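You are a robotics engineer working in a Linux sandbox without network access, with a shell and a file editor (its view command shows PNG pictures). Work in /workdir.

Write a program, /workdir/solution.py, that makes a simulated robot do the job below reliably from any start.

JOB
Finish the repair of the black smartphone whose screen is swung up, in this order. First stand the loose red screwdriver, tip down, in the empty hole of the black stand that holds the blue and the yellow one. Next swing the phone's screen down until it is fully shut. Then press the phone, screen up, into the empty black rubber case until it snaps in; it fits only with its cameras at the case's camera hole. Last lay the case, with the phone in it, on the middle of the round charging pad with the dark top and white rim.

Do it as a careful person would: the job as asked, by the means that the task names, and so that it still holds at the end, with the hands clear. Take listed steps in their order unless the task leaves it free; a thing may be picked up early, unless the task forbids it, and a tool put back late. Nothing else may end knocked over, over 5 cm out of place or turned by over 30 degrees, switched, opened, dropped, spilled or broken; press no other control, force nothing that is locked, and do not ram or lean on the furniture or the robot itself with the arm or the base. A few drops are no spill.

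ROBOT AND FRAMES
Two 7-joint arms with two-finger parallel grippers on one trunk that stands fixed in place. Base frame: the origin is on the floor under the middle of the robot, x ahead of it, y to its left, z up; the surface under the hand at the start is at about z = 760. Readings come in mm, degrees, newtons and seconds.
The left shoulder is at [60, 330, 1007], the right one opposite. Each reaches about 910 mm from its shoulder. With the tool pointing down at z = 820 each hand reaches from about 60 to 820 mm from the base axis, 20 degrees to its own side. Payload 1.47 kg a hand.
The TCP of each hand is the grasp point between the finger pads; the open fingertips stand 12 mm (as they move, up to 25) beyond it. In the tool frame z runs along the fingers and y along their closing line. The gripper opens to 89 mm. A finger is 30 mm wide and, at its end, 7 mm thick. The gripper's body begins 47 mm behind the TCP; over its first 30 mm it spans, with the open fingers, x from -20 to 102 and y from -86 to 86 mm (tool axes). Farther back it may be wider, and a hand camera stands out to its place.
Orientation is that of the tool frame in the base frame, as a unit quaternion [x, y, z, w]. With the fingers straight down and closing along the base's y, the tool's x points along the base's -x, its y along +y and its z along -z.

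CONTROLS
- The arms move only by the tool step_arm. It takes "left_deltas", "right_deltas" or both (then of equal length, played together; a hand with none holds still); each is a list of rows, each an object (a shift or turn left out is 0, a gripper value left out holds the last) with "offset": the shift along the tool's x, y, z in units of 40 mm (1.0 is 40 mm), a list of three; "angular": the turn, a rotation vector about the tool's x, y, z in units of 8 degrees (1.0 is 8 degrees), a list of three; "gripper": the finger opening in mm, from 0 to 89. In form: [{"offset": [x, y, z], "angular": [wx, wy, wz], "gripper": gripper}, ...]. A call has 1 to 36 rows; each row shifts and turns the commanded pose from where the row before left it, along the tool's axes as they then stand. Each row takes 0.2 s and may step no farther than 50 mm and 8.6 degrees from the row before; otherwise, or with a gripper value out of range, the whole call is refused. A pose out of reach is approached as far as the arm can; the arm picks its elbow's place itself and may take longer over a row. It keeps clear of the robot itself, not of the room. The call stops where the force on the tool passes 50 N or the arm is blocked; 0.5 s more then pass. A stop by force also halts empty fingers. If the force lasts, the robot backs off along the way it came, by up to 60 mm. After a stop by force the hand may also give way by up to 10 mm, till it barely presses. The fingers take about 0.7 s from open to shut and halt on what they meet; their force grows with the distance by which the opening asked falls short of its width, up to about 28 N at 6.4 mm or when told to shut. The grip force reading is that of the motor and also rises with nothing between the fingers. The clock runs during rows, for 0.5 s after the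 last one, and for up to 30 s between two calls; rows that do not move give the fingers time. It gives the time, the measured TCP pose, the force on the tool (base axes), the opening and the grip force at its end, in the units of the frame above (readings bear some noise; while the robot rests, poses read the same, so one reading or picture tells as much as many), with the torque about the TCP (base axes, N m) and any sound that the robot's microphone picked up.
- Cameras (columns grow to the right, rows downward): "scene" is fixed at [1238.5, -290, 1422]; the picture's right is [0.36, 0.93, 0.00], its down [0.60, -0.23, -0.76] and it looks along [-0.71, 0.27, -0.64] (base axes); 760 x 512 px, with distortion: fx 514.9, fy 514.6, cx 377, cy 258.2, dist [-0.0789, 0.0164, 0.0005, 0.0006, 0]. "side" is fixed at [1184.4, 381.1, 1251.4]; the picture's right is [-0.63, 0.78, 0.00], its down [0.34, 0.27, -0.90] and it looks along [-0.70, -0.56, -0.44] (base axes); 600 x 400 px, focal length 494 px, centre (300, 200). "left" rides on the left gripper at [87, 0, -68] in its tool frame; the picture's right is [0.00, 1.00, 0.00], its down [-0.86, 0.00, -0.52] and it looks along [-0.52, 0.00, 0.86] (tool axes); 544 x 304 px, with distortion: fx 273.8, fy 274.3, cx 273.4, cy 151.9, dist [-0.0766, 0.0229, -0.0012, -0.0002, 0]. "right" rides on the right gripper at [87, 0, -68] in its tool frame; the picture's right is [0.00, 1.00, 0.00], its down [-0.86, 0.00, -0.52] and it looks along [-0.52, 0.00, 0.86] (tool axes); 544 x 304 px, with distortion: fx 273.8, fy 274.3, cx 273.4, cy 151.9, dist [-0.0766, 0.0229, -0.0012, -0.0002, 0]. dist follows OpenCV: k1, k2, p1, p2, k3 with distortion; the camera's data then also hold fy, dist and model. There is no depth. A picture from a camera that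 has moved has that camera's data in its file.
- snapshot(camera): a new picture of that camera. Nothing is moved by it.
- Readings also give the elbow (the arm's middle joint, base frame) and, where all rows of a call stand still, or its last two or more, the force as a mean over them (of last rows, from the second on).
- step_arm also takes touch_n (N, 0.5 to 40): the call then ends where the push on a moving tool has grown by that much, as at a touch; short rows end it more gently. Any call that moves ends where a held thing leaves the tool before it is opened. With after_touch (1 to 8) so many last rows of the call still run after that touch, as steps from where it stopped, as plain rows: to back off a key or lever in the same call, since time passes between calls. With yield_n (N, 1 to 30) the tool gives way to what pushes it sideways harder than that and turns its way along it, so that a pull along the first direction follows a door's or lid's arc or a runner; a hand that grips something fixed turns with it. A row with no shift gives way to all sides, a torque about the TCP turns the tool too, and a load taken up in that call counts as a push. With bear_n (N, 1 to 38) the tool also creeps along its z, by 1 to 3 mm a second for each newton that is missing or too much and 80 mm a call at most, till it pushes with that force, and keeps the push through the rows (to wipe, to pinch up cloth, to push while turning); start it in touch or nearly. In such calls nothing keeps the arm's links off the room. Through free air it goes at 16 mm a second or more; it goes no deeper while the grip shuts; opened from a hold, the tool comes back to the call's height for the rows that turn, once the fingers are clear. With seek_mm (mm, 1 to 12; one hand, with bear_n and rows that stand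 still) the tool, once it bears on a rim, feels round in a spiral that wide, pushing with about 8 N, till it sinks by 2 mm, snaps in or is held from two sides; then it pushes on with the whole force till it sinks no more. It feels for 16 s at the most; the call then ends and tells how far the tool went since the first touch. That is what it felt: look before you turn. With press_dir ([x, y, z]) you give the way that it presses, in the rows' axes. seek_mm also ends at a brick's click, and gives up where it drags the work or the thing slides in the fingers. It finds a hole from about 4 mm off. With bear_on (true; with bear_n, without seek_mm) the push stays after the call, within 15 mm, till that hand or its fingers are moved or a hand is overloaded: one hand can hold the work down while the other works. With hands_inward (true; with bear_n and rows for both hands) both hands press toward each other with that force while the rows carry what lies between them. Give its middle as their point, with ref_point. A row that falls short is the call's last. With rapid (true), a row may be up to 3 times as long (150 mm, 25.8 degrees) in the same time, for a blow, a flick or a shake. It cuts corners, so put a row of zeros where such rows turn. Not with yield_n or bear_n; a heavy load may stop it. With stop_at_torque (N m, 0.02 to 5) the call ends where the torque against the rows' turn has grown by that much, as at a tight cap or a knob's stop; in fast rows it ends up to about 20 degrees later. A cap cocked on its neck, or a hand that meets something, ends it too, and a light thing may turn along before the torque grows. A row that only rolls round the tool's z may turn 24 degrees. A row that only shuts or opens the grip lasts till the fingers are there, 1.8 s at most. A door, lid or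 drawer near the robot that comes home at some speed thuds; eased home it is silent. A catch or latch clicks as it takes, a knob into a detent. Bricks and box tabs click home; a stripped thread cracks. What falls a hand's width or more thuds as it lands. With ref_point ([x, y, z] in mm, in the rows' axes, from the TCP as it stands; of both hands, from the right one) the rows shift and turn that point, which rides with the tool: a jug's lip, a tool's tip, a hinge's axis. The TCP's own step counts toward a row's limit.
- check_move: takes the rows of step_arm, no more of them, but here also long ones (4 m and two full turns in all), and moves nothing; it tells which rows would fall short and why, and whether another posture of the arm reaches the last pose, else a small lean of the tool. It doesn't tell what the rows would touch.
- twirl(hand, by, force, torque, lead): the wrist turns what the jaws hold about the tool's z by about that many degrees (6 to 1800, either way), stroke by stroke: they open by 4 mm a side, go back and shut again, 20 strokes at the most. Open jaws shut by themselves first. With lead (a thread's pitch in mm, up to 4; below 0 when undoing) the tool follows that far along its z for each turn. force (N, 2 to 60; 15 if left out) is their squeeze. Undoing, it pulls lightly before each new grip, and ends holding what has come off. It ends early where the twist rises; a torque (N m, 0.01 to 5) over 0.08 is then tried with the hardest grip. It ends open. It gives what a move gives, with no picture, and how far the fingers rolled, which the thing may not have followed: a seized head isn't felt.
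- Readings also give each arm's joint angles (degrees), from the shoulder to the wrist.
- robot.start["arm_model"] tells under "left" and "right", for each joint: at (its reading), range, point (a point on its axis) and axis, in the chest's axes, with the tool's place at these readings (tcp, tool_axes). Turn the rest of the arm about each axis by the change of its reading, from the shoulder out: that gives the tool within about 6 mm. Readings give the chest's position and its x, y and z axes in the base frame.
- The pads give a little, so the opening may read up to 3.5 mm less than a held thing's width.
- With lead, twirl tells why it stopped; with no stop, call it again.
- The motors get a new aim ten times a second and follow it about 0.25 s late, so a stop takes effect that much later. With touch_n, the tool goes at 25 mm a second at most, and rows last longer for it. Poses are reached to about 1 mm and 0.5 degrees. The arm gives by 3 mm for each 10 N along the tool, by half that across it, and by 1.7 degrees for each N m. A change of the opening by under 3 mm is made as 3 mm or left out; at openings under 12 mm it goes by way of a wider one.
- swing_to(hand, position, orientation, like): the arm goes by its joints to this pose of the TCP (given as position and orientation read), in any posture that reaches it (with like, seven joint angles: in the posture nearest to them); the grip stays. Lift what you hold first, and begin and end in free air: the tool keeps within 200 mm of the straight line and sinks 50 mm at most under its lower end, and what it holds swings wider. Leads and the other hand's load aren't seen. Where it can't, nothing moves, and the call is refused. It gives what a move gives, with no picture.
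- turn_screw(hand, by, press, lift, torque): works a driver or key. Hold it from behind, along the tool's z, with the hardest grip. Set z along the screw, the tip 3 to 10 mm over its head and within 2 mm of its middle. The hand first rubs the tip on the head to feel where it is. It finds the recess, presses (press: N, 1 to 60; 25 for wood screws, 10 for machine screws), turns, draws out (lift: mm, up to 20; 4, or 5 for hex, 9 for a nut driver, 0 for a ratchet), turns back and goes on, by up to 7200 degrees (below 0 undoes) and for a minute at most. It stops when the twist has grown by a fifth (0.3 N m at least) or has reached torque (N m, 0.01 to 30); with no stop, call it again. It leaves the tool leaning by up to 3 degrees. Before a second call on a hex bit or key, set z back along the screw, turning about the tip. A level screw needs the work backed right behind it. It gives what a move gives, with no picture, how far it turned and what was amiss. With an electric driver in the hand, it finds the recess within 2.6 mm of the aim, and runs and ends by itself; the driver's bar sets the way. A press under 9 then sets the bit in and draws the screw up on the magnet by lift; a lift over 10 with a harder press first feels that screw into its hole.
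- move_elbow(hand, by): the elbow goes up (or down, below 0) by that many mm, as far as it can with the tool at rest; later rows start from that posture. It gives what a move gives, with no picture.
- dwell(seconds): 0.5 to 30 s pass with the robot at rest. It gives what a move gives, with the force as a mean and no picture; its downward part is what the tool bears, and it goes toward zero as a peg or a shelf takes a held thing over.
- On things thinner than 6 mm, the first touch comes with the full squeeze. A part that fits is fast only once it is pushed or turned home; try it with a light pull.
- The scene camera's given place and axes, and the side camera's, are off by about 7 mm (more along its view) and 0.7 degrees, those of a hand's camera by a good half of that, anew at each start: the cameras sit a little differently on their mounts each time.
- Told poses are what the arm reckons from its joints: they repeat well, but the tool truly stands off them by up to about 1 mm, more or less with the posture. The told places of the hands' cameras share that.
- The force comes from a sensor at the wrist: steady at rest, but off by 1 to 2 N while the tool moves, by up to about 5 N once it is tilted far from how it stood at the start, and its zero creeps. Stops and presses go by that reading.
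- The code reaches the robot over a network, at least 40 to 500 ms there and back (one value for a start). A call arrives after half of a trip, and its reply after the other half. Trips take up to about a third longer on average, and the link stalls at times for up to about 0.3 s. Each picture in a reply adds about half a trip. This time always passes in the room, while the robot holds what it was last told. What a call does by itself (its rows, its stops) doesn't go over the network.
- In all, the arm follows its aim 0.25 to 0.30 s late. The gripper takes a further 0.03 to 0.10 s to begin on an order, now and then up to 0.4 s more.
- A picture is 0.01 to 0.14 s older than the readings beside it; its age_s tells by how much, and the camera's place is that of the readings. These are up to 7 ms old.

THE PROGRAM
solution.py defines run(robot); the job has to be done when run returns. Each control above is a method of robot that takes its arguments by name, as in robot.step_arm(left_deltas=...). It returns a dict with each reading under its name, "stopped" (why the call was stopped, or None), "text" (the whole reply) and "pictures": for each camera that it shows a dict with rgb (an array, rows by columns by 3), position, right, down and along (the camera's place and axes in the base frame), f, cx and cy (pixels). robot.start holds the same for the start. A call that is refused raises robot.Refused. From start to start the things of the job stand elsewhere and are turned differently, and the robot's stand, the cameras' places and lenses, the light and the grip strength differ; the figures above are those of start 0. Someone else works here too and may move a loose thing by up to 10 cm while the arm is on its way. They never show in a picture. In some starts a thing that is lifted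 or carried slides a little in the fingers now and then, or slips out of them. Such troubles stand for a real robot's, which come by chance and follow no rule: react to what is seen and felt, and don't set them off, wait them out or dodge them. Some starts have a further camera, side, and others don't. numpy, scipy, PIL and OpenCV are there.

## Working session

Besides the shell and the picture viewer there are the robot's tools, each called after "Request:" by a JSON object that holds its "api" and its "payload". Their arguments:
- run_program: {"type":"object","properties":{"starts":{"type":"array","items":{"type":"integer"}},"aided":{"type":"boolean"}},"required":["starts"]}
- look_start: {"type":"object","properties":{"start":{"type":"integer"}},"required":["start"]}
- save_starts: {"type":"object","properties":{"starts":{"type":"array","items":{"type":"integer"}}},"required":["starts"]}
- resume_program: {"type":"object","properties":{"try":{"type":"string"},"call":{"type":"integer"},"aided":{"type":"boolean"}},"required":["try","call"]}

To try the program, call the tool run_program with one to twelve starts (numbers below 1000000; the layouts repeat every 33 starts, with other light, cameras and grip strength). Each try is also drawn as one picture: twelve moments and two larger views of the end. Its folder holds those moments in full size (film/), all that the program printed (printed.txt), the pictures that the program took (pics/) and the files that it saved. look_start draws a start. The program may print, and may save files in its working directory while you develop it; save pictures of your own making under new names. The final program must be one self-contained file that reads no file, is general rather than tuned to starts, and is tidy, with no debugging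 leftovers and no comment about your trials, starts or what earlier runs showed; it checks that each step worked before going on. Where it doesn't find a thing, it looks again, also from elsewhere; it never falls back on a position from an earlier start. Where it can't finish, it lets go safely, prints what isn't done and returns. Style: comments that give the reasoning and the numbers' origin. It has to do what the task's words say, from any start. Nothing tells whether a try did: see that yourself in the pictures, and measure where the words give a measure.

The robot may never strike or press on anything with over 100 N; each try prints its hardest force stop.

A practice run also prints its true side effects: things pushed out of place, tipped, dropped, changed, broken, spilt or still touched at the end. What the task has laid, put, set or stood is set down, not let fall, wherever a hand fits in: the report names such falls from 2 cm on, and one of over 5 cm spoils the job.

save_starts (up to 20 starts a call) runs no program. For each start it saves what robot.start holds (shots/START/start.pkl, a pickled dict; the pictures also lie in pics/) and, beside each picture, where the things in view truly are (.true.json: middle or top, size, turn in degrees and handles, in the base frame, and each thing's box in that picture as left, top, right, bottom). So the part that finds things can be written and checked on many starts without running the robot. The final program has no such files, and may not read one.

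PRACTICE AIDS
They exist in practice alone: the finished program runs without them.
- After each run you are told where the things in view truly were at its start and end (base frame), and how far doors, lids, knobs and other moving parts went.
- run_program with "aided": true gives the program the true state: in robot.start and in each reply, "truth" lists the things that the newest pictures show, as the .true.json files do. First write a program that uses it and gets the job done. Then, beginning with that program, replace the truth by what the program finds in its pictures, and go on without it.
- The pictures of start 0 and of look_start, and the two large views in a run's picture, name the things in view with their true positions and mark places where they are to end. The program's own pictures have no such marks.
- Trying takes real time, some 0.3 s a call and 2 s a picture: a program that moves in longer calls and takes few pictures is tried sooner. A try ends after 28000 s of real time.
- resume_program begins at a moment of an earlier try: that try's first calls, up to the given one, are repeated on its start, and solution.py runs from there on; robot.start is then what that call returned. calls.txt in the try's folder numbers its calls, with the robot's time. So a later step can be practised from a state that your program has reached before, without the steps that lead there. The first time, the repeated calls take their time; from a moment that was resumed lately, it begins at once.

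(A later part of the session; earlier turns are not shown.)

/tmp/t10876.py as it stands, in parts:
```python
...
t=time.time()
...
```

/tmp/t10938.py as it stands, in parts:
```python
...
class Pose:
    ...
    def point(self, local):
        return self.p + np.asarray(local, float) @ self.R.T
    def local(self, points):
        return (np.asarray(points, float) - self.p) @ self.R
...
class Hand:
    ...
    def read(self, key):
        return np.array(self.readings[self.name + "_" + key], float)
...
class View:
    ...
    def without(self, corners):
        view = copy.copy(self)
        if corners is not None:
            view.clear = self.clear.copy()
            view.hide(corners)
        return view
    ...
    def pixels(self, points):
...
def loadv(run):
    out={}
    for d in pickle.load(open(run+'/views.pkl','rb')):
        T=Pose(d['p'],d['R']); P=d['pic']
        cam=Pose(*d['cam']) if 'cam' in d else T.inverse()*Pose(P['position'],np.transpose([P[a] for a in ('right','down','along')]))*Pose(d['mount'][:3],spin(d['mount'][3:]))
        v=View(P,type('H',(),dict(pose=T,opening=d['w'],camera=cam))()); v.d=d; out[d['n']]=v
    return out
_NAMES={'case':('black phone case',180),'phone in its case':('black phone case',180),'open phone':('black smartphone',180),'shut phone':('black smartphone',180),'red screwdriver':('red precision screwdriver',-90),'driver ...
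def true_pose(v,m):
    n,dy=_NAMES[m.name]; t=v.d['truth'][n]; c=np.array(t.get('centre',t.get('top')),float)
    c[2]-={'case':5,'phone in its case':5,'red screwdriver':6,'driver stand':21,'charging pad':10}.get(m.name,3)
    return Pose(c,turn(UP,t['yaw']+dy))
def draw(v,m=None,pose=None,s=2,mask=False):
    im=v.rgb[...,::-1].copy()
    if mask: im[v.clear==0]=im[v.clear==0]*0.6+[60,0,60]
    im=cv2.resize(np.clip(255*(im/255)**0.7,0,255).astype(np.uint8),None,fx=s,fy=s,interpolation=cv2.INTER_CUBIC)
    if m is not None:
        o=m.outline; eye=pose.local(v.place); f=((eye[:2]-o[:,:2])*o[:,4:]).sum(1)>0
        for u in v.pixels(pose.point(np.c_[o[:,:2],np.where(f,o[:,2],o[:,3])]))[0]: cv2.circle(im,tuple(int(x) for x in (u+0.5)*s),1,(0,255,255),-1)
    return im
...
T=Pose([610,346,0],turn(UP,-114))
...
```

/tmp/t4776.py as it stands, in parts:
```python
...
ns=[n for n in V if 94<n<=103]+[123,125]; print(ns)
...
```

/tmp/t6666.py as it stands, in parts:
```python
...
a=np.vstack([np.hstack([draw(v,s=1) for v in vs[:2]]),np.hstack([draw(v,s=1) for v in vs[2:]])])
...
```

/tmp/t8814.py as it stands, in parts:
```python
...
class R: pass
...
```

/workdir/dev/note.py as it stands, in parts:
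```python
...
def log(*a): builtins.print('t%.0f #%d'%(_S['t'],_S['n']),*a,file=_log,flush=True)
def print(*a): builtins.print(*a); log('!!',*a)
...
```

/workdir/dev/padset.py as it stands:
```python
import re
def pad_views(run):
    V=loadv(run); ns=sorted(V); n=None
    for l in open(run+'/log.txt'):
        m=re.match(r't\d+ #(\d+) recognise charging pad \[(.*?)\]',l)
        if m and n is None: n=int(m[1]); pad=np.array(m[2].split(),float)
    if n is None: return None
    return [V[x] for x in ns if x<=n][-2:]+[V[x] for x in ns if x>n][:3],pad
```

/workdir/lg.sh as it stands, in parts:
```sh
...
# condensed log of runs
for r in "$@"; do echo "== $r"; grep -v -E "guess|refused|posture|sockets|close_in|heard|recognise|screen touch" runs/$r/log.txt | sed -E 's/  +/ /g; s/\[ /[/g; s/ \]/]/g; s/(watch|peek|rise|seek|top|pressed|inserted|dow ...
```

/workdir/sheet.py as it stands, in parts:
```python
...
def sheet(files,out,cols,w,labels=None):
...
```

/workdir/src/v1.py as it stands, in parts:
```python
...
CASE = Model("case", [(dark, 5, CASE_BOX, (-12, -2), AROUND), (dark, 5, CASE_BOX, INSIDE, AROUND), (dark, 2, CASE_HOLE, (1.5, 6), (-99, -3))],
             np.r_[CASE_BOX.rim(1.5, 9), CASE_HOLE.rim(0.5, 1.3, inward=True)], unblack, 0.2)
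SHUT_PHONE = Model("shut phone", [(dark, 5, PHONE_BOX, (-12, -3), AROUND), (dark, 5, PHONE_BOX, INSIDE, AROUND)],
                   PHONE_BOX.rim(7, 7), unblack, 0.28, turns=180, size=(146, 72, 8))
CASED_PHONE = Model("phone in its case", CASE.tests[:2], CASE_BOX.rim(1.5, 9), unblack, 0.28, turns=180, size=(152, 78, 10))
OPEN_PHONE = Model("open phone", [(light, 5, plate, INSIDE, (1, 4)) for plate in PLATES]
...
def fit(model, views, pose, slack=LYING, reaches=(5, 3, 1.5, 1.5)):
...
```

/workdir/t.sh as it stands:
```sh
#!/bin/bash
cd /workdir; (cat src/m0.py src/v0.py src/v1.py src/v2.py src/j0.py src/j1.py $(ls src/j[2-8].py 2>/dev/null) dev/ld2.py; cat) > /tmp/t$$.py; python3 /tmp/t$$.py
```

Request:
{"api": "run_program", "payload": {"starts": [50,61,62,63,64,65], "aided": true}}

```text
start 50: the program ran to its end; ended at 346 s after 169 calls; force stops 0; side effects: none; picture: runs/041_start50/film.png
truly, at the start (base frame, mm): red precision screwdriver middle [260.0, 600.0, 766.0], turned -90.0 degrees; front driver stand hole top [412.0, 210.0, 764.0], turned -90.0 degrees; phone screen middle [338.0, 461.0, 804.0], turned to 95.0 degrees (shut 0.0, open 115.0); black phone case middle [274.0, 241.0, 765.0], turned -109.0 degrees; charging pad top [582.0, 321.0, 770.0], turned 177.0 degrees; masking tape piece middle [438.0, 502.0, 777.0], turned -90.0 degrees; masking tape piece middle [438.0, 524.0, 777.0], turned -90.0 degrees; masking tape piece middle [451.0, 498.0, 777.0], turned -90.0 degrees; taped screen pouch middle [439.0, 510.0, 773.0], turned -89.0 degrees; navy screen pouch middle [430.0, 514.0, 766.0], turned -88.0 degrees; silver bubble pouch middle [414.0, 513.0, 761.0], turned -88.0 degrees; screen connector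 middle [320.0, 472.0, 764.0], turned to 0.0 degrees (shut 0.0, open 45.0); battery connector middle [317.0, 450.0, 764.0], turned to 0.0 degrees (shut 0.0, open 45.0); black smartphone middle [300.0, 466.0, 763.0], turned -98.0 degrees; black phone battery middle [292.0, 465.0, 763.0], turned -98.0 degrees; black button flex middle [506.0, 490.0, 762.0], turned -90.0 degrees
truly, at the end (base frame, mm): red precision screwdriver middle [410.0, 208.0, 819.0], turned 112.0 degrees; front driver stand hole top [412.0, 210.0, 764.0], turned -90.0 degrees; phone screen middle [585.0, 323.0, 778.0], turned to -0.0 degrees (shut 0.0, open 115.0); black phone case middle [585.0, 323.0, 775.0], turned 120.0 degrees; charging pad top [582.0, 321.0, 770.0], turned 177.0 degrees; masking tape piece middle [438.0, 502.0, 777.0], turned -90.0 degrees; masking tape piece middle [451.0, 498.0, 777.0], turned -90.0 degrees; masking tape piece middle [438.0, 524.0, 777.0], turned -90.0 degrees; taped screen pouch middle [439.0, 510.0, 773.0], turned -89.0 degrees; navy screen pouch middle [430.0, 514.0, 766.0], turned -88.0 degrees; silver bubble pouch middle [414.0, 513.0, 761.0], turned -88.0 degrees; black speaker module middle [408.0, 335.0, 772.0], turned -152.0 degrees; red phone battery middle [403.0, 334.0, 768.0], turned -94.0 degrees; opened phone middle [414.0, 333.0, 767.0], turned -94.0 degrees; brown flex cable middle [470.0, 407.0, 762.0], turned -90.0 degrees; flat screen pouch middle [414.0, 334.0, 762.0], turned -89.0 degrees
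truly, parts that move: phone screen turns from 0 (shut) to 115 (open) degrees: 95 at the start, -0 to 95 on the way, -0 at the end; screen connector turns from 0 (shut) to 45 (open) degrees: 0 at the start, 0 to 0 on the way, 0 at the end; battery connector turns from 0 (shut) to 45 (open) degrees: 0 at the start, 0 to 0 on the way, 0 at the end; case side button slides from 0 (shut) to 1 (open) mm: -0 at the start, -0 to -0 on the way, -0 at the end; right mouse button slides from 0 (shut) to 1 (open) mm: -0 at the start, -0 to -0 on the way, -0 at the end; left mouse button slides from 0 (shut) to 1 (open) mm: -0 at the start, -0 to -0 on the way, -0 at the end; mouse wheel turns from 0 (shut) to 360 (open) degrees: -0 at the start, -0 to -0 on the way, -0 at the end; phone power key slides from 0 (shut) to 1 (open) mm: -0 at the start, -0 to -0 on the way, -0 at the end
Trying to stand the red screwdriver in its hole: the left arm fell short.

start 61: the program ran to its end; ended at 373 s after 178 calls; force stops 0; side effects: none; picture: runs/041_start61/film.png
truly, at the start (base frame, mm): red precision screwdriver middle [260.0, 550.0, 766.0], turned -90.0 degrees; front driver stand hole top [412.0, 160.0, 764.0], turned -90.0 degrees; phone screen middle [338.0, 411.0, 804.0], turned to 95.0 degrees (shut 0.0, open 115.0); black phone case middle [300.0, 205.0, 765.0], turned -83.0 degrees; charging pad top [581.0, 274.0, 770.0], turned 38.0 degrees; blue precision screwdriver middle [442.0, 162.0, 819.0], turned -90.0 degrees; yellow precision screwdriver middle [470.0, 162.0, 819.0], turned -90.0 degrees; black driver stand middle [440.0, 160.0, 781.0], turned -90.0 degrees; black phone battery middle [292.0, 415.0, 763.0], turned -98.0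 degrees; screen connector middle [320.0, 422.0, 764.0], turned to 0.0 degrees (shut 0.0, open 45.0); black smartphone middle [300.0, 416.0, 763.0], turned -98.0 degrees; battery connector middle [317.0, 400.0, 764.0], turned to 0.0 degrees (shut 0.0, open 45.0); masking tape piece middle [438.0, 452.0, 777.0], turned -90.0 degrees; masking tape piece middle [438.0, 474.0, 777.0], turned -90.0 degrees; silver bubble pouch middle [414.0, 463.0, 761.0], turned -88.0 degrees; taped screen pouch middle [439.0, 460.0, 773.0], turned -89.0 degrees
truly, at the end (base frame, mm): red precision screwdriver middle [417.0, 164.0, 817.0], turned 117.0 degrees; front driver stand hole top [412.0, 160.0, 764.0], turned -90.0 degrees; phone screen middle [581.0, 273.0, 778.0], turned to -0.0 degrees (shut 0.0, open 115.0); black phone case middle [581.0, 273.0, 775.0], turned -108.0 degrees; charging pad top [581.0, 274.0, 770.0], turned 38.0 degrees; masking tape piece middle [438.0, 452.0, 777.0], turned -90.0 degrees; masking tape piece middle [438.0, 474.0, 777.0], turned -90.0 degrees; masking tape piece middle [451.0, 448.0, 777.0], turned -90.0 degrees; taped screen pouch middle [439.0, 460.0, 773.0], turned -89.0 degrees; navy screen pouch middle [430.0, 464.0, 766.0], turned -88.0 degrees; silver bubble pouch middle [414.0, 463.0, 761.0], turned -88.0 degrees; brown flex cable middle [470.0, 357.0, 762.0], turned -90.0 degrees; black button flex middle [506.0, 440.0, 762.0], turned -90.0 degrees; black speaker module middle [408.0, 285.0, 772.0], turned -152.0 degrees; tan flex cable middle [509.0, 430.0, 762.0], turned -90.0 degrees; red phone battery middle [403.0, 284.0, 768.0], turned -94.0 degrees
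truly, parts that move: phone screen turns from 0 (shut) to 115 (open) degrees: 95 at the start, -0 to 95 on the way, -0 at the end; screen connector turns from 0 (shut) to 45 (open) degrees: 0 at the start, 0 to 0 on the way, 0 at the end; battery connector turns from 0 (shut) to 45 (open) degrees: 0 at the start, 0 to 0 on the way, 0 at the end; case side button slides from 0 (shut) to 1 (open) mm: -0 at the start, -0 to -0 on the way, -0 at the end; right mouse button slides from 0 (shut) to 1 (open) mm: -0 at the start, -0 to -0 on the way, -0 at the end; left mouse button slides from 0 (shut) to 1 (open) mm: -0 at the start, -0 to -0 on the way, -0 at the end; mouse wheel turns from 0 (shut) to 360 (open) degrees: -0 at the start, -0 to -0 on the way, -0 at the end; phone power key slides from 0 (shut) to 1 (open) mm: -0 at the start, -0 to -0 on the way, -0 at the end

start 62: the program ran to its end; ended at 568 s after 253 calls; force stops 0; side effects: none; picture: runs/041_start62/film.png
truly, at the start (base frame, mm): red precision screwdriver middle [608.0, 241.0, 766.0], turned -135.0 degrees; front driver stand hole top [440.0, -143.0, 764.0], turned -135.0 degrees; phone screen middle [565.0, 88.0, 804.0], turned to 95.0 degrees (shut 0.0, open 115.0); black phone case middle [365.0, -23.0, 765.0], turned -65.0 degrees; charging pad top [639.0, -184.0, 770.0], turned 36.0 degrees; blue precision screwdriver middle [463.0, -163.0, 819.0], turned -135.0 degrees; yellow precision screwdriver middle [483.0, -182.0, 819.0], turned -135.0 degrees; black driver stand middle [460.0, -163.0, 781.0], turned -135.0 degrees; black phone battery middle [535.0, 122.0, 763.0], turned -143.0 degrees; black smartphone middle [542.0, 118.0, 763.0], turned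 -143.0 degrees; screen connector middle [560.0, 108.0, 764.0], turned to 0.0 degrees (shut 0.0, open 45.0); battery connector middle [543.0, 94.0, 764.0], turned to 0.0 degrees (shut 0.0, open 45.0); grey loudspeaker middle [544.0, -120.0, 763.0], turned -135.0 degrees; clear zip bag middle [566.0, -126.0, 766.0], its own corners [[521.0, -71.0, 775.0], [495.0, -140.0, 770.0], [610.0, -182.0, 761.0], [624.0, -118.0, 774.0]], 100% lying open; black speaker module middle [525.0, -51.0, 772.0], turned 163.0 degrees; opened phone middle [528.0, -56.0, 767.0], turned -139.0 degrees
truly, at the end (base frame, mm): red precision screwdriver middle [440.0, -147.0, 819.0], turned -72.0 degrees; front driver stand hole top [440.0, -143.0, 764.0], turned -135.0 degrees; phone screen middle [632.0, -182.0, 779.0], turned to -0.0 degrees (shut 0.0, open 115.0); black phone case middle [632.0, -182.0, 775.0], turned 68.0 degrees; charging pad top [646.0, -184.0, 770.0], turned 33.0 degrees; yellow precision screwdriver middle [483.0, -182.0, 819.0], turned -135.0 degrees; blue precision screwdriver middle [463.0, -163.0, 819.0], turned -135.0 degrees; square processor chip middle [604.0, 569.0, 763.0], turned -127.0 degrees; black driver stand middle [460.0, -163.0, 781.0], turned -135.0 degrees; wireless charging pad plug middle [636.0, -311.0, 772.0], turned -135.0 degrees
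truly, parts that move: phone screen turns from 0 (shut) to 115 (open) degrees: 95 at the start, -0 to 95 on the way, -0 at the end; screen connector turns from 0 (shut) to 45 (open) degrees: 0 at the start, 0 to 0 on the way, 0 at the end; battery connector turns from 0 (shut) to 45 (open) degrees: 0 at the start, 0 to 0 on the way, 0 at the end; right mouse button slides from 0 (shut) to 1 (open) mm: -0 at the start, -0 to -0 on the way, -0 at the end; left mouse button slides from 0 (shut) to 1 (open) mm: -0 at the start, -0 to -0 on the way, -0 at the end; mouse wheel turns from 0 (shut) to 360 (open) degrees: -0 at the start, -0 to -0 on the way, -0 at the end; case side button slides from 0 (shut) to 1 (open) mm: -0 at the start, -0 to -0 on the way, -0 at the end; phone power key slides from 0 (shut) to 1 (open) mm: -0 at the start, -0 to -0 on the way, -0 at the end
Trying to stand the red screwdriver in its hole: the red screwdriver slipped out of the fingers.
Trying to stand the red screwdriver in its hole: the red screwdriver is not where it was.
Trying to lay the case on the charging pad: the case isn't flat on the middle of the pad.

start 63: the program ran to its end; ended at 477 s after 228 calls; force stops 0; side effects: none; picture: runs/041_start63/film.png
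truly, at the start (base frame, mm): red precision screwdriver middle [573.0, 205.0, 766.0], turned -135.0 degrees; front driver stand hole top [404.0, -178.0, 764.0], turned -135.0 degrees; phone screen middle [530.0, 52.0, 804.0], turned to 95.0 degrees (shut 0.0, open 115.0); black phone case middle [355.0, -30.0, 765.0], turned 31.0 degrees; charging pad top [603.0, -219.0, 770.0], turned 35.0 degrees; blue precision screwdriver middle [428.0, -198.0, 819.0], turned -135.0 degrees; yellow precision screwdriver middle [447.0, -218.0, 819.0], turned -135.0 degrees; black driver stand middle [424.0, -198.0, 781.0], turned -135.0 degrees; black speaker module middle [490.0, -87.0, 772.0], turned 163.0 degrees; grey loudspeaker middle [509.0, -155.0, 763.0], turned -135.0 degrees; red phone battery middle [486.0, -84.0, 768.0], turned -139.0 degrees; opened phone middle [493.0, -92.0, 767.0], turned -139.0 degrees; clear zip bag middle [530.0, -162.0, 766.0], its own corners [[484.0, -107.0, 774.0], [461.0, -177.0, 769.0], [575.0, -217.0, 761.0], [592.0, -152.0, 774.0]], 100% lying open; flat screen pouch middle [494.0, -91.0, 762.0], turned -134.0 degrees; black sub board middle [544.0, -133.0, 762.0], turned -135.0 degrees; grey earpiece flex middle [561.0, -150.0, 762.0], turned -135.0 degrees
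truly, at the end (base frame, mm): red precision screwdriver middle [408.0, -178.0, 819.0], turned 60.0 degrees; front driver stand hole top [404.0, -178.0, 764.0], turned -135.0 degrees; phone screen middle [595.0, -217.0, 779.0], turned to -0.0 degrees (shut 0.0, open 115.0); black phone case middle [595.0, -217.0, 775.0], turned 72.0 degrees; charging pad top [605.0, -218.0, 770.0], turned 31.0 degrees; yellow precision screwdriver middle [447.0, -218.0, 819.0], turned -135.0 degrees; blue precision screwdriver middle [428.0, -198.0, 819.0], turned -135.0 degrees; black driver stand middle [424.0, -198.0, 781.0], turned -135.0 degrees; wireless charging pad plug middle [601.0, -346.0, 772.0], turned -135.0 degrees
truly, parts that move: phone screen turns from 0 (shut) to 115 (open) degrees: 95 at the start, -0 to 95 on the way, -0 at the end; screen connector turns from 0 (shut) to 45 (open) degrees: 0 at the start, 0 to 0 on the way, 0 at the end; battery connector turns from 0 (shut) to 45 (open) degrees: 0 at the start, 0 to 0 on the way, 0 at the end; right mouse button slides from 0 (shut) to 1 (open) mm: -0 at the start, -0 to -0 on the way, -0 at the end; left mouse button slides from 0 (shut) to 1 (open) mm: -0 at the start, -0 to -0 on the way, -0 at the end; mouse wheel turns from 0 (shut) to 360 (open) degrees: -0 at the start, -0 to -0 on the way, -0 at the end; case side button slides from 0 (shut) to 1 (open) mm: -0 at the start, -0 to -0 on the way, -0 at the end; alcohol pump dish slides from 0 (shut) to 6 (open) mm: -0 at the start, -0 to -0 on the way, -0 at the end
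Trying to stand the red screwdriver in its hole: the red screwdriver slipped out of the fingers.
Trying to lay the case on the charging pad: the case isn't flat on the middle of the pad.

start 64: the program ran to its end; ended at 359 s after 168 calls; force stops 0; side effects: none; picture: runs/041_start64/film.png
truly, at the start (base frame, mm): red precision screwdriver middle [573.0, 205.0, 766.0], turned -135.0 degrees; front driver stand hole top [404.0, -178.0, 764.0], turned -135.0 degrees; phone screen middle [530.0, 52.0, 804.0], turned to 95.0 degrees (shut 0.0, open 115.0); black phone case middle [387.0, -46.0, 765.0], turned -141.0 degrees; charging pad top [605.0, -217.0, 770.0], turned -154.0 degrees; yellow precision screwdriver middle [447.0, -218.0, 819.0], turned -135.0 degrees; blue precision screwdriver middle [428.0, -198.0, 819.0], turned -135.0 degrees; black driver stand middle [424.0, -198.0, 781.0], turned -135.0 degrees; wireless charging pad cord middle [542.0, -275.0, 785.0]; grey loudspeaker middle [509.0, -155.0, 763.0], turned -135.0 degrees; clear zip bag middle [529.0, -163.0, 765.0], its own corners [[482.0, -109.0, 774.0], [459.0, -179.0, 768.0], [576.0, -217.0, 761.0], [599.0, -147.0, 763.0]], 100% lying open; black speaker module middle [490.0, -87.0, 772.0], turned 163.0 degrees; opened phone middle [493.0, -92.0, 767.0], turned -139.0 degrees; black sub board middle [544.0, -133.0, 762.0], turned -135.0 degrees; red phone battery middle [486.0, -84.0, 768.0], turned -139.0 degrees; grey earpiece flex middle [561.0, -150.0, 762.0], turned -135.0 degrees
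truly, at the end (base frame, mm): red precision screwdriver middle [405.0, -175.0, 819.0], turned 78.0 degrees; front driver stand hole top [404.0, -178.0, 764.0], turned -135.0 degrees; phone screen middle [606.0, -218.0, 778.0], turned to -0.0 degrees (shut 0.0, open 115.0); black phone case middle [606.0, -218.0, 775.0], turned 150.0 degrees; charging pad top [605.0, -217.0, 770.0], turned -154.0 degrees; yellow precision screwdriver middle [447.0, -218.0, 819.0], turned -135.0 degrees; blue precision screwdriver middle [428.0, -198.0, 819.0], turned -135.0 degrees; wireless charging pad cord middle [542.0, -275.0, 785.0]; black driver stand middle [424.0, -198.0, 781.0], turned -135.0 degrees; wireless charging pad plug middle [601.0, -346.0, 772.0], turned -135.0 degrees
truly, parts that move: phone screen turns from 0 (shut) to 115 (open) degrees: 95 at the start, -0 to 95 on the way, -0 at the end; case side button slides from 0 (shut) to 1 (open) mm: -0 at the start, -0 to -0 on the way, -0 at the end; battery connector turns from 0 (shut) to 45 (open) degrees: 0 at the start, 0 to 0 on the way, 0 at the end; screen connector turns from 0 (shut) to 45 (open) degrees: 0 at the start, 0 to 0 on the way, 0 at the end; right mouse button slides from 0 (shut) to 1 (open) mm: -0 at the start, -0 to -0 on the way, -0 at the end; left mouse button slides from 0 (shut) to 1 (open) mm: -0 at the start, -0 to -0 on the way, -0 at the end; mouse wheel turns from 0 (shut) to 360 (open) degrees: -0 at the start, -0 to -0 on the way, -0 at the end; phone power key slides from 0 (shut) to 1 (open) mm: -0 at the start, -0 to -0 on the way, -0 at the end

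start 65: the program ran to its end; ended at 365 s after 174 calls; force stops 0; side effects: none; picture: runs/041_start65/film.png
truly, at the start (base frame, mm): red precision screwdriver middle [608.0, 241.0, 766.0], turned -135.0 degrees; front driver stand hole top [440.0, -143.0, 764.0], turned -135.0 degrees; phone screen middle [565.0, 88.0, 804.0], turned to 95.0 degrees (shut 0.0, open 115.0); black phone case middle [385.0, 13.0, 765.0], turned 0.0 degrees; charging pad top [640.0, -182.0, 770.0], turned 180.0 degrees; blue precision screwdriver middle [463.0, -163.0, 819.0], turned -135.0 degrees; yellow precision screwdriver middle [483.0, -182.0, 819.0], turned -135.0 degrees; black driver stand middle [460.0, -163.0, 781.0], turned -135.0 degrees; black phone battery middle [535.0, 122.0, 763.0], turned -143.0 degrees; black smartphone middle [542.0, 118.0, 763.0], turned -143.0 degrees; grey loudspeaker middle [544.0, -120.0, 763.0], turned -135.0 degrees; screen connector middle [560.0, 108.0, 764.0], turned to 0.0 degrees (shut 0.0, open 45.0); battery connector middle [543.0, 94.0, 764.0], turned to 0.0 degrees (shut 0.0, open 45.0); wireless charging pad cord middle [582.0, -225.0, 784.0]; black speaker module middle [525.0, -51.0, 772.0], turned 163.0 degrees; clear zip bag middle [565.0, -128.0, 766.0], its own corners [[518.0, -74.0, 774.0], [495.0, -144.0, 768.0], [612.0, -182.0, 761.0], [634.0, -111.0, 762.0]], 100% lying open
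truly, at the end (base frame, mm): red precision screwdriver middle [440.0, -149.0, 817.0], turned 0.0 degrees; front driver stand hole top [440.0, -143.0, 764.0], turned -135.0 degrees; phone screen middle [641.0, -181.0, 778.0], turned to -0.0 degrees (shut 0.0, open 115.0); black phone case middle [641.0, -181.0, 775.0], turned 72.0 degrees; charging pad top [640.0, -182.0, 770.0], turned 180.0 degrees; yellow precision screwdriver middle [483.0, -182.0, 819.0], turned -135.0 degrees; blue precision screwdriver middle [463.0, -163.0, 819.0], turned -135.0 degrees; black driver stand middle [460.0, -163.0, 781.0], turned -135.0 degrees; wireless charging pad cord middle [582.0, -225.0, 784.0]; wireless charging pad plug middle [636.0, -311.0, 772.0], turned -135.0 degrees
truly, parts that move: phone screen turns from 0 (shut) to 115 (open) degrees: 95 at the start, -0 to 95 on the way, -0 at the end; screen connector turns from 0 (shut) to 45 (open) degrees: 0 at the start, 0 to 0 on the way, 0 at the end; battery connector turns from 0 (shut) to 45 (open) degrees: 0 at the start, 0 to 0 on the way, 0 at the end; right mouse button slides from 0 (shut) to 1 (open) mm: -0 at the start, -0 to -0 on the way, -0 at the end; case side button slides from 0 (shut) to 1 (open) mm: -0 at the start, -0 to -0 on the way, -0 at the end; alcohol pump dish slides from 0 (shut) to 6 (open) mm: -0 at the start, -0 to -0 on the way, -0 at the end; fifth organiser lid turns from 0 (shut) to 120 (open) degrees: -0 at the start, -0 to -0 on the way, -0 at the end; fourth organiser lid turns from 0 (shut) to 120 (open) degrees: -0 at the start, -0 to -0 on the way, -0 at the end
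```

```bash
cd /workdir && for s in 62 63; do echo == $s; grep -E " way | down | slid | laid | pad charging|!!|felt|close_in phone in" runs/041_start$s/log.txt | sed -E 's/  +/ /g; s/\[ /[/g; s/phone in its case//' | cut -c1-150; done; (cat dev/padset.py; cat <<'EOF'
ims=[]
for run in ('runs/041_start62','runs/041_start63'):
    V=loadv(run); ns=[int(m[1]) for m in re.finditer(r'#(\d+) laid',open(run+'/log.txt').read())]
    for n in (ns[0],ns[-1]):
        vs=[V[x] for x in sorted(V) if x<=n][-2:]; top=np.array(vs[-1].d['truth']['charging pad']['top'],float)
        for v in vs:
            u=v.pixels(top)[0]; im=draw(v,s=3); x,y=(u*3).astype(int); ims.append(cv2.getRectSubPix(im,(480,480),(float(x),float(y))))
sheet(ims,'v/a.png',4,450)
EOF
) | ./t.sh
```

```text
== 62
t135 #45 !! Trying to stand the red screwdriver in its hole: the red screwdriver slipped out of the fingers.
t183 #63 !! Trying to stand the red screwdriver in its hole: the red screwdriver is not where it was.
t462 #193 way [21.6, 252.0, -27.0, -9.0, 0.0, -30.0, 60.0] 0 right bottle 115.62 88.12
t463 #195 close_in  [364.1 -21.7 760. ] yaw 115.3 ERR [0.1 0.3 -2. ] 0.3 tilt 0/0 0.95
t464 #197 close_in  [364.7 -22.5 760. ] yaw 115.3 ERR [0.7 -0.5 -2. ] 0.3 tilt 0/0 0.99
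t485 #205 down  [602.3 -172.2 778.7] yaw -108.1 ERR [0.3 1.8 2.7] -0.1 tilt 6/0 True [0.5 -1.1 8.7] [0.4 -0.3 -1.1]
t487 #207 slid  [609.5 -174.7 778.9] yaw -107.9 ERR [-0.5 1.3 2.9] 0.1 tilt 6/-0 True [-20.8 5.6 8.9] [1. -1. 0.]
t499 #215 laid  [609.3 -172.9 770. ] yaw -107.5 ERR [0.3 1.1 -2. ] 0.5 tilt 1/0 0.0 green 0.0
t499 #215 pad charging pad [616.3 -186.7 760. ] yaw 0.0 ERR [-22.7 -3.7 -7. ] 0.0 tilt None/0 0.53 [11.1 10.8 -10. ]
t499 #215 !! Trying to lay the case on the charging pad: the case isn't flat on the middle of the pad.
t507 #219 laid  [609.2 -173. 770. ] yaw -107.5 ERR [0.2 1. -2. ] 0.5 tilt 1/0 0.0 green 0.0
t507 #219 pad charging pad [616.4 -188.1 760. ] yaw -0.0 ERR [-22.6 -5.1 -7. ] -0.0 tilt None/0 0.44 [12.2 11.3 -10. ]
t515 #224 close_in  [609.3 -172.7 770. ] yaw -107.7 ERR [0.3 1.3 -2. ] 0.3 tilt 1/-0 0.91
t534 #233 felt  [609.3 -172.7 770.1] yaw -107.7 ERR [-0.7 1.3 -1.9] 0.3 tilt 1/-1 tilt 0.94 seen 770.0 0.0
t535 #235 close_in  [611.1 -170.7 770.1] yaw -107.6 ERR [1.2 3.2 -1.9] 0.4 tilt 1/-1 0.91
t536 #237 close_in  [609.6 -172.9 770.1] yaw -107.7 ERR [-0.3 1.1 -1.9] 0.3 tilt 1/-1 0.95
t538 #239 close_in  [609.1 -172.9 770.1] yaw -107.7 ERR [-0.9 1. -1.9] 0.3 tilt 1/-1 0.96
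t548 #244 slid  [630.4 -180.4 772. ] yaw -108.2 ERR [-0.6 0.6 -2. ] -0.2 tilt 0/-0 False [0.1 -0. 2.1] [-0.3 -0.3 -1.8]
t562 #252 laid  [631.9 -181.2 770. ] yaw -111.4 ERR [-0.1 0.8 -2. ] 0.6 tilt 1/-0 0.0 green 265.17264
t562 #252 pad charging pad [647.5 -184.3 760. ] yaw 0.0 ERR [1.5 -0.3 -7. ] 0.0 tilt None/-0 0.88 [-2.8 15.7 -10. ]
== 63
t123 #45 !! Trying to stand the red screwdriver in its hole: the red screwdriver slipped out of the fingers.
t384 #171 way [21.2, 252.0, -51.0, -9.0, 0.0, -30.0, 42.0] 0 right bottle 115.27 72.62
t384 #173 close_in  [354.9 -30. 760. ] yaw -149.5 ERR [-0.1 -0. -2. ] 0.5 tilt 0/-0 0.97
t386 #175 close_in  [355.5 -29.6 760. ] yaw -149.6 ERR [0.5 0.4 -2. ] 0.4 tilt 0/-0 1.0
t407 #184 down  [565.9 -206.8 773.3] yaw -108.2 ERR [-0.1 0.2 0.3] -0.2 tilt 2/0 True [-0.3 0.2 3.3] [0.5 -0.3 -1. ]
t409 #186 slid  [582.9 -211.7 773.4] yaw -108.4 ERR [-0.1 1.3 0.4] -0.4 tilt 2/0 True [-11.9 4.6 3.4] [-0.4 0.1 -1.2]
t420 #194 laid  [583.1 -212.3 770. ] yaw -107.8 ERR [0.1 -0.3 -2. ] 0.2 tilt 1/0 0.0 green 0.0
t420 #194 pad charging pad [582.1 -193.2 760. ] yaw 0.0 ERR [-20.9 25.8 -7. ] 0.0 tilt None/0 0.48 [-17.8 -6.8 -10. ]
t420 #194 !! Trying to lay the case on the charging pad: the case isn't flat on the middle of the pad.
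t428 #198 laid  [583.3 -212.2 770. ] yaw -107.8 ERR [0.3 -0.2 -2. ] 0.2 tilt 1/0 0.0 green 0.0
t428 #198 pad charging pad [582.2 -194.2 760. ] yaw 0.0 ERR [-20.8 24.8 -7. ] 0.0 tilt None/0 0.47 [-16.8 -6.5 -10. ]
t435 #203 close_in  [583.3 -212.3 770. ] yaw -108.0 ERR [0.3 -0.3 -2. ] 0.0 tilt 1/0 0.95
t451 #212 felt  [583.3 -212.3 769.5] yaw -108.0 ERR [0.4 -0.3 -2.5] 0.0 tilt 1/-1 tilt 1.19 seen 769.99 0.0
t452 #214 close_in  [583. -212.1 769.5] yaw -108.1 ERR [0. -0.1 -2.5] -0.1 tilt 1/-1 0.92
t460 #219 slid  [594.8 -216.6 772. ] yaw -108.2 ERR [0.8 0.4 -3. ] -0.2 tilt 1/-0 False [0.1 -0.3 2. ] [-0.7 -0.1 -2.2]
t472 #227 laid  [594.9 -216.4 770. ] yaw -108.3 ERR [-0.1 0.6 -2. ] -0.3 tilt 1/0 0.0 green 274.68155
t472 #227 pad charging pad [606.7 -218.4 760. ] yaw 0.0 ERR [1.7 -0.4 -7. ] 0.0 tilt None/-0 0.85 [-1.8 11.8 -10. ]
```

View /workdir/v/a.png

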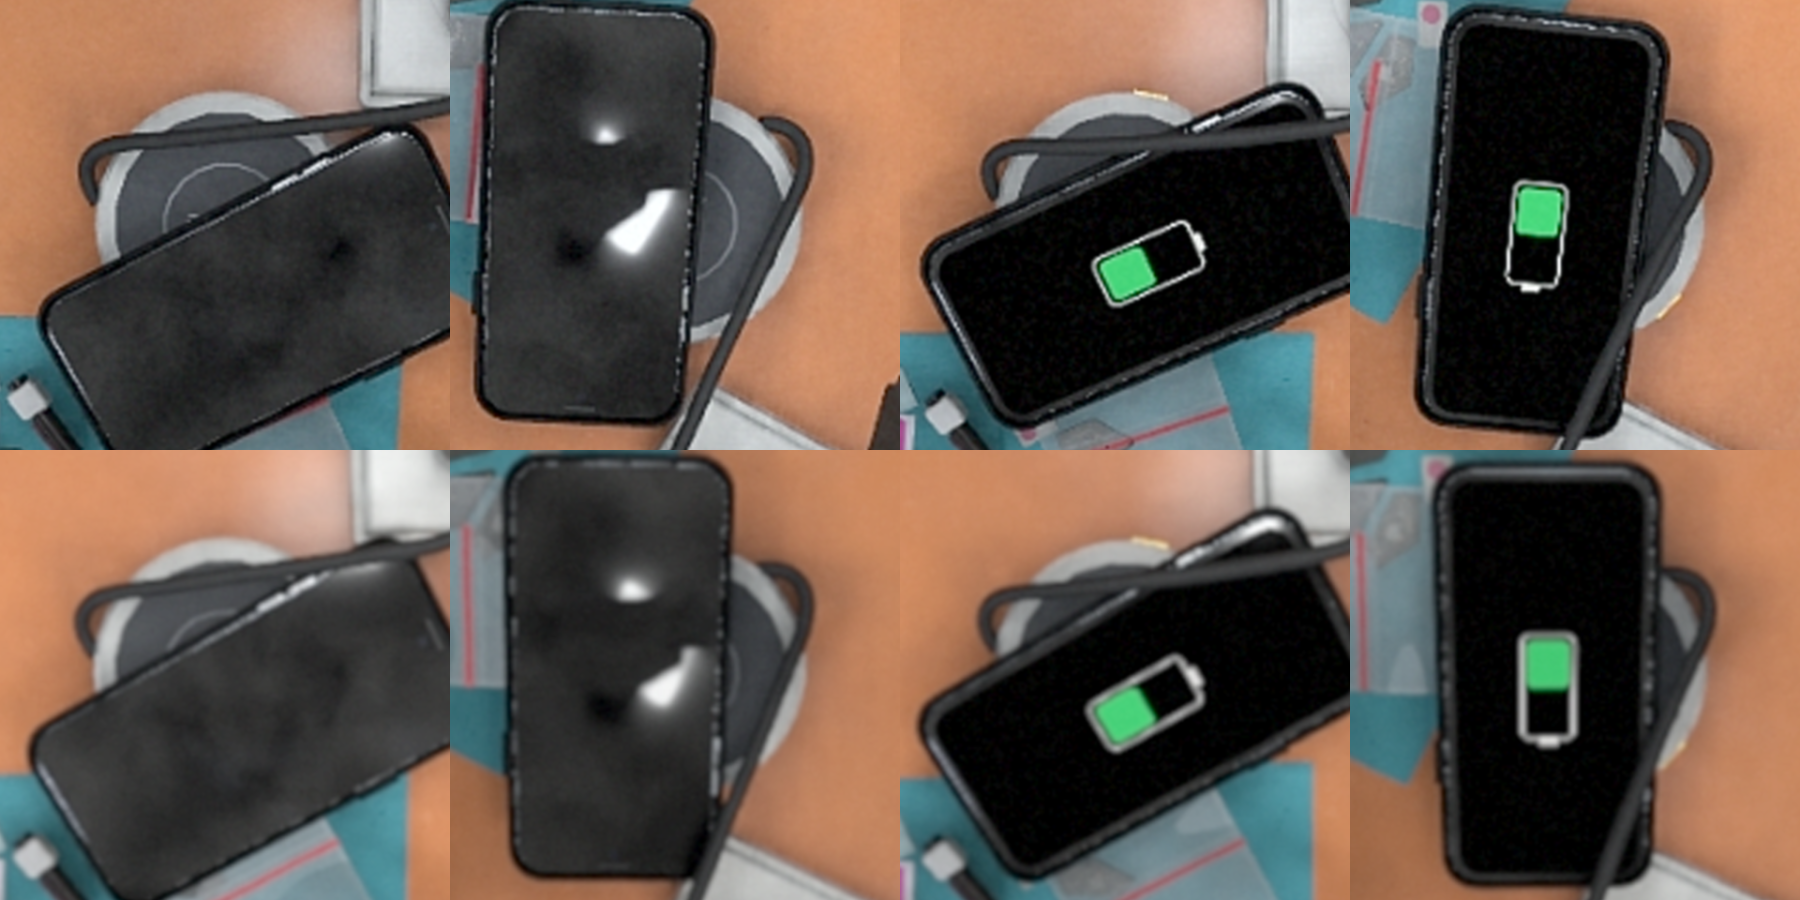

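```bash
cd /workdir && ./t.sh <<'EOF'
import re
for model in (CASED_PHONE,SHUT_PHONE):
  out=[]
  for run in sorted(glob.glob('runs/03[349]_*')+glob.glob('runs/04*')):
    V=loadv(run); L=open(run+'/log.txt').read()
    for m in re.finditer(r'#(\d+) peek charging' if model is CASED_PHONE else r'#(\d+) watch shut phone \[.*? 7[89]\d\.?\d* *\]',L):
        v=V[max(n for n in V if n<=int(m[1]))]; before=v.tool_pose*Pose(*v.d['grip']); t=v.d['truth'][_NAMES[model.name][0]]
        if model is SHUT_PHONE: v=v.without(true_pose(v,CASE).point(CASED_PHONE.hull))
        p0,s0=fit(model,[v],before,np.array([20,1,.02,.02,.02,1,.5]),(10,6,3,1.5,1.5))
        p1,s1=fit(model,[v],before,np.array([20,1,3,.02,6,1,.3]),(10,6,3,1.5,1.5))
        c=np.array(t['centre'],float); pitch=np.degrees(np.arcsin(p1.R[2,0]))
        out.append((t['tilt'],'%s tilt %s flip %+d est %.1f dz %.1f | along err %.1f -> %.1f (was %.1f) support %.2f -> %.2f'%(run[5:],t['tilt'],(v.tool_pose.R.T@before.R)[0,0].round(),pitch,p1.p[2]-before.p[2],-p0.local(c)[0],-p1.local(c)[0],-before.local(c)[0],s0,s1),pitch,-p0.local(c)[0],-p1.local(c)[0]))
  print(model.name,len(out))
  for o in out:
    if o[0]>1 or abs(o[2])>1.5: print('  ',o[1])
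  A=np.array([o[2:] for o in out if o[0]<=1]); print('  level ones: pitch',A[:,0].mean().round(2),A[:,0].std().round(2),'along rms',np.sqrt((A[:,1:]**2).mean(0)).round(2))
EOF
```

```text
phone in its case 24
   034_start15 tilt 7 flip +1 est -3.9 dz 0.3 | along err -12.6 -> -1.9 (was 0.6) support 0.40 -> 0.88
   041_start50 tilt 0 flip +1 est -2.1 dz -0.6 | along err -1.0 -> 2.0 (was -0.3) support 0.84 -> 0.92
   041_start62 tilt 7 flip +1 est -6.5 dz -4.8 | along err -8.0 -> -2.0 (was -1.2) support 0.65 -> 0.94
   041_start63 tilt 2 flip +1 est -2.5 dz -3.3 | along err 0.7 -> 0.1 (was -0.4) support 0.73 -> 0.88
  level ones: pitch -0.17 0.53 along rms [1.4 1.5]
shut phone 45
   033_start26 tilt 0 flip +1 est 4.1 dz 0.4 | along err 2.7 -> 0.6 (was -1.2) support 0.27 -> 0.26
   034_start15 tilt 4 flip -1 est 1.4 dz 1.1 | along err 0.5 -> 0.8 (was 0.1) support 0.42 -> 0.40
   034_start15 tilt 2 flip -1 est 3.4 dz 0.3 | along err -1.2 -> 0.1 (was -0.9) support 0.36 -> 0.50
   034_start15 tilt 5 flip +1 est -5.1 dz -5.6 | along err -1.0 -> -2.0 (was -1.4) support 0.69 -> 0.81
   039_start56 tilt 0 flip +1 est 2.4 dz 1.0 | along err 1.7 -> -1.1 (was -0.8) support 0.48 -> 0.50
   039_start56 tilt 0 flip +1 est 1.6 dz 2.8 | along err 1.4 -> -1.2 (was -1.0) support 0.35 -> 0.41
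   040_start48 tilt 0 flip -1 est 1.8 dz 0.9 | along err -0.2 -> 0.4 (was -0.1) support 0.42 -> 0.46
   040_start50 tilt 4 flip -1 est 6.3 dz -1.1 | along err 0.8 -> 4.2 (was 0.1) support 0.79 -> 0.77
   041_start50 tilt 2 flip -1 est 3.1 dz -1.2 | along err 0.1 -> 1.7 (was -0.0) support 0.85 -> 0.88
   041_start62 tilt 2 flip +1 est -1.2 dz -4.0 | along err 0.3 -> -1.4 (was -0.5) support 0.84 -> 0.97
   041_start62 tilt 2 flip +1 est -0.9 dz -3.9 | along err 0.1 -> -1.6 (was -0.8) support 0.82 -> 0.95
   041_start63 tilt 0 flip -1 est -8.2 dz 4.3 | along err 1.3 -> -4.2 (was 1.1) support 0.62 -> 0.60
  level ones: pitch -0.19 1.74 along rms [1.5 1.8]
```

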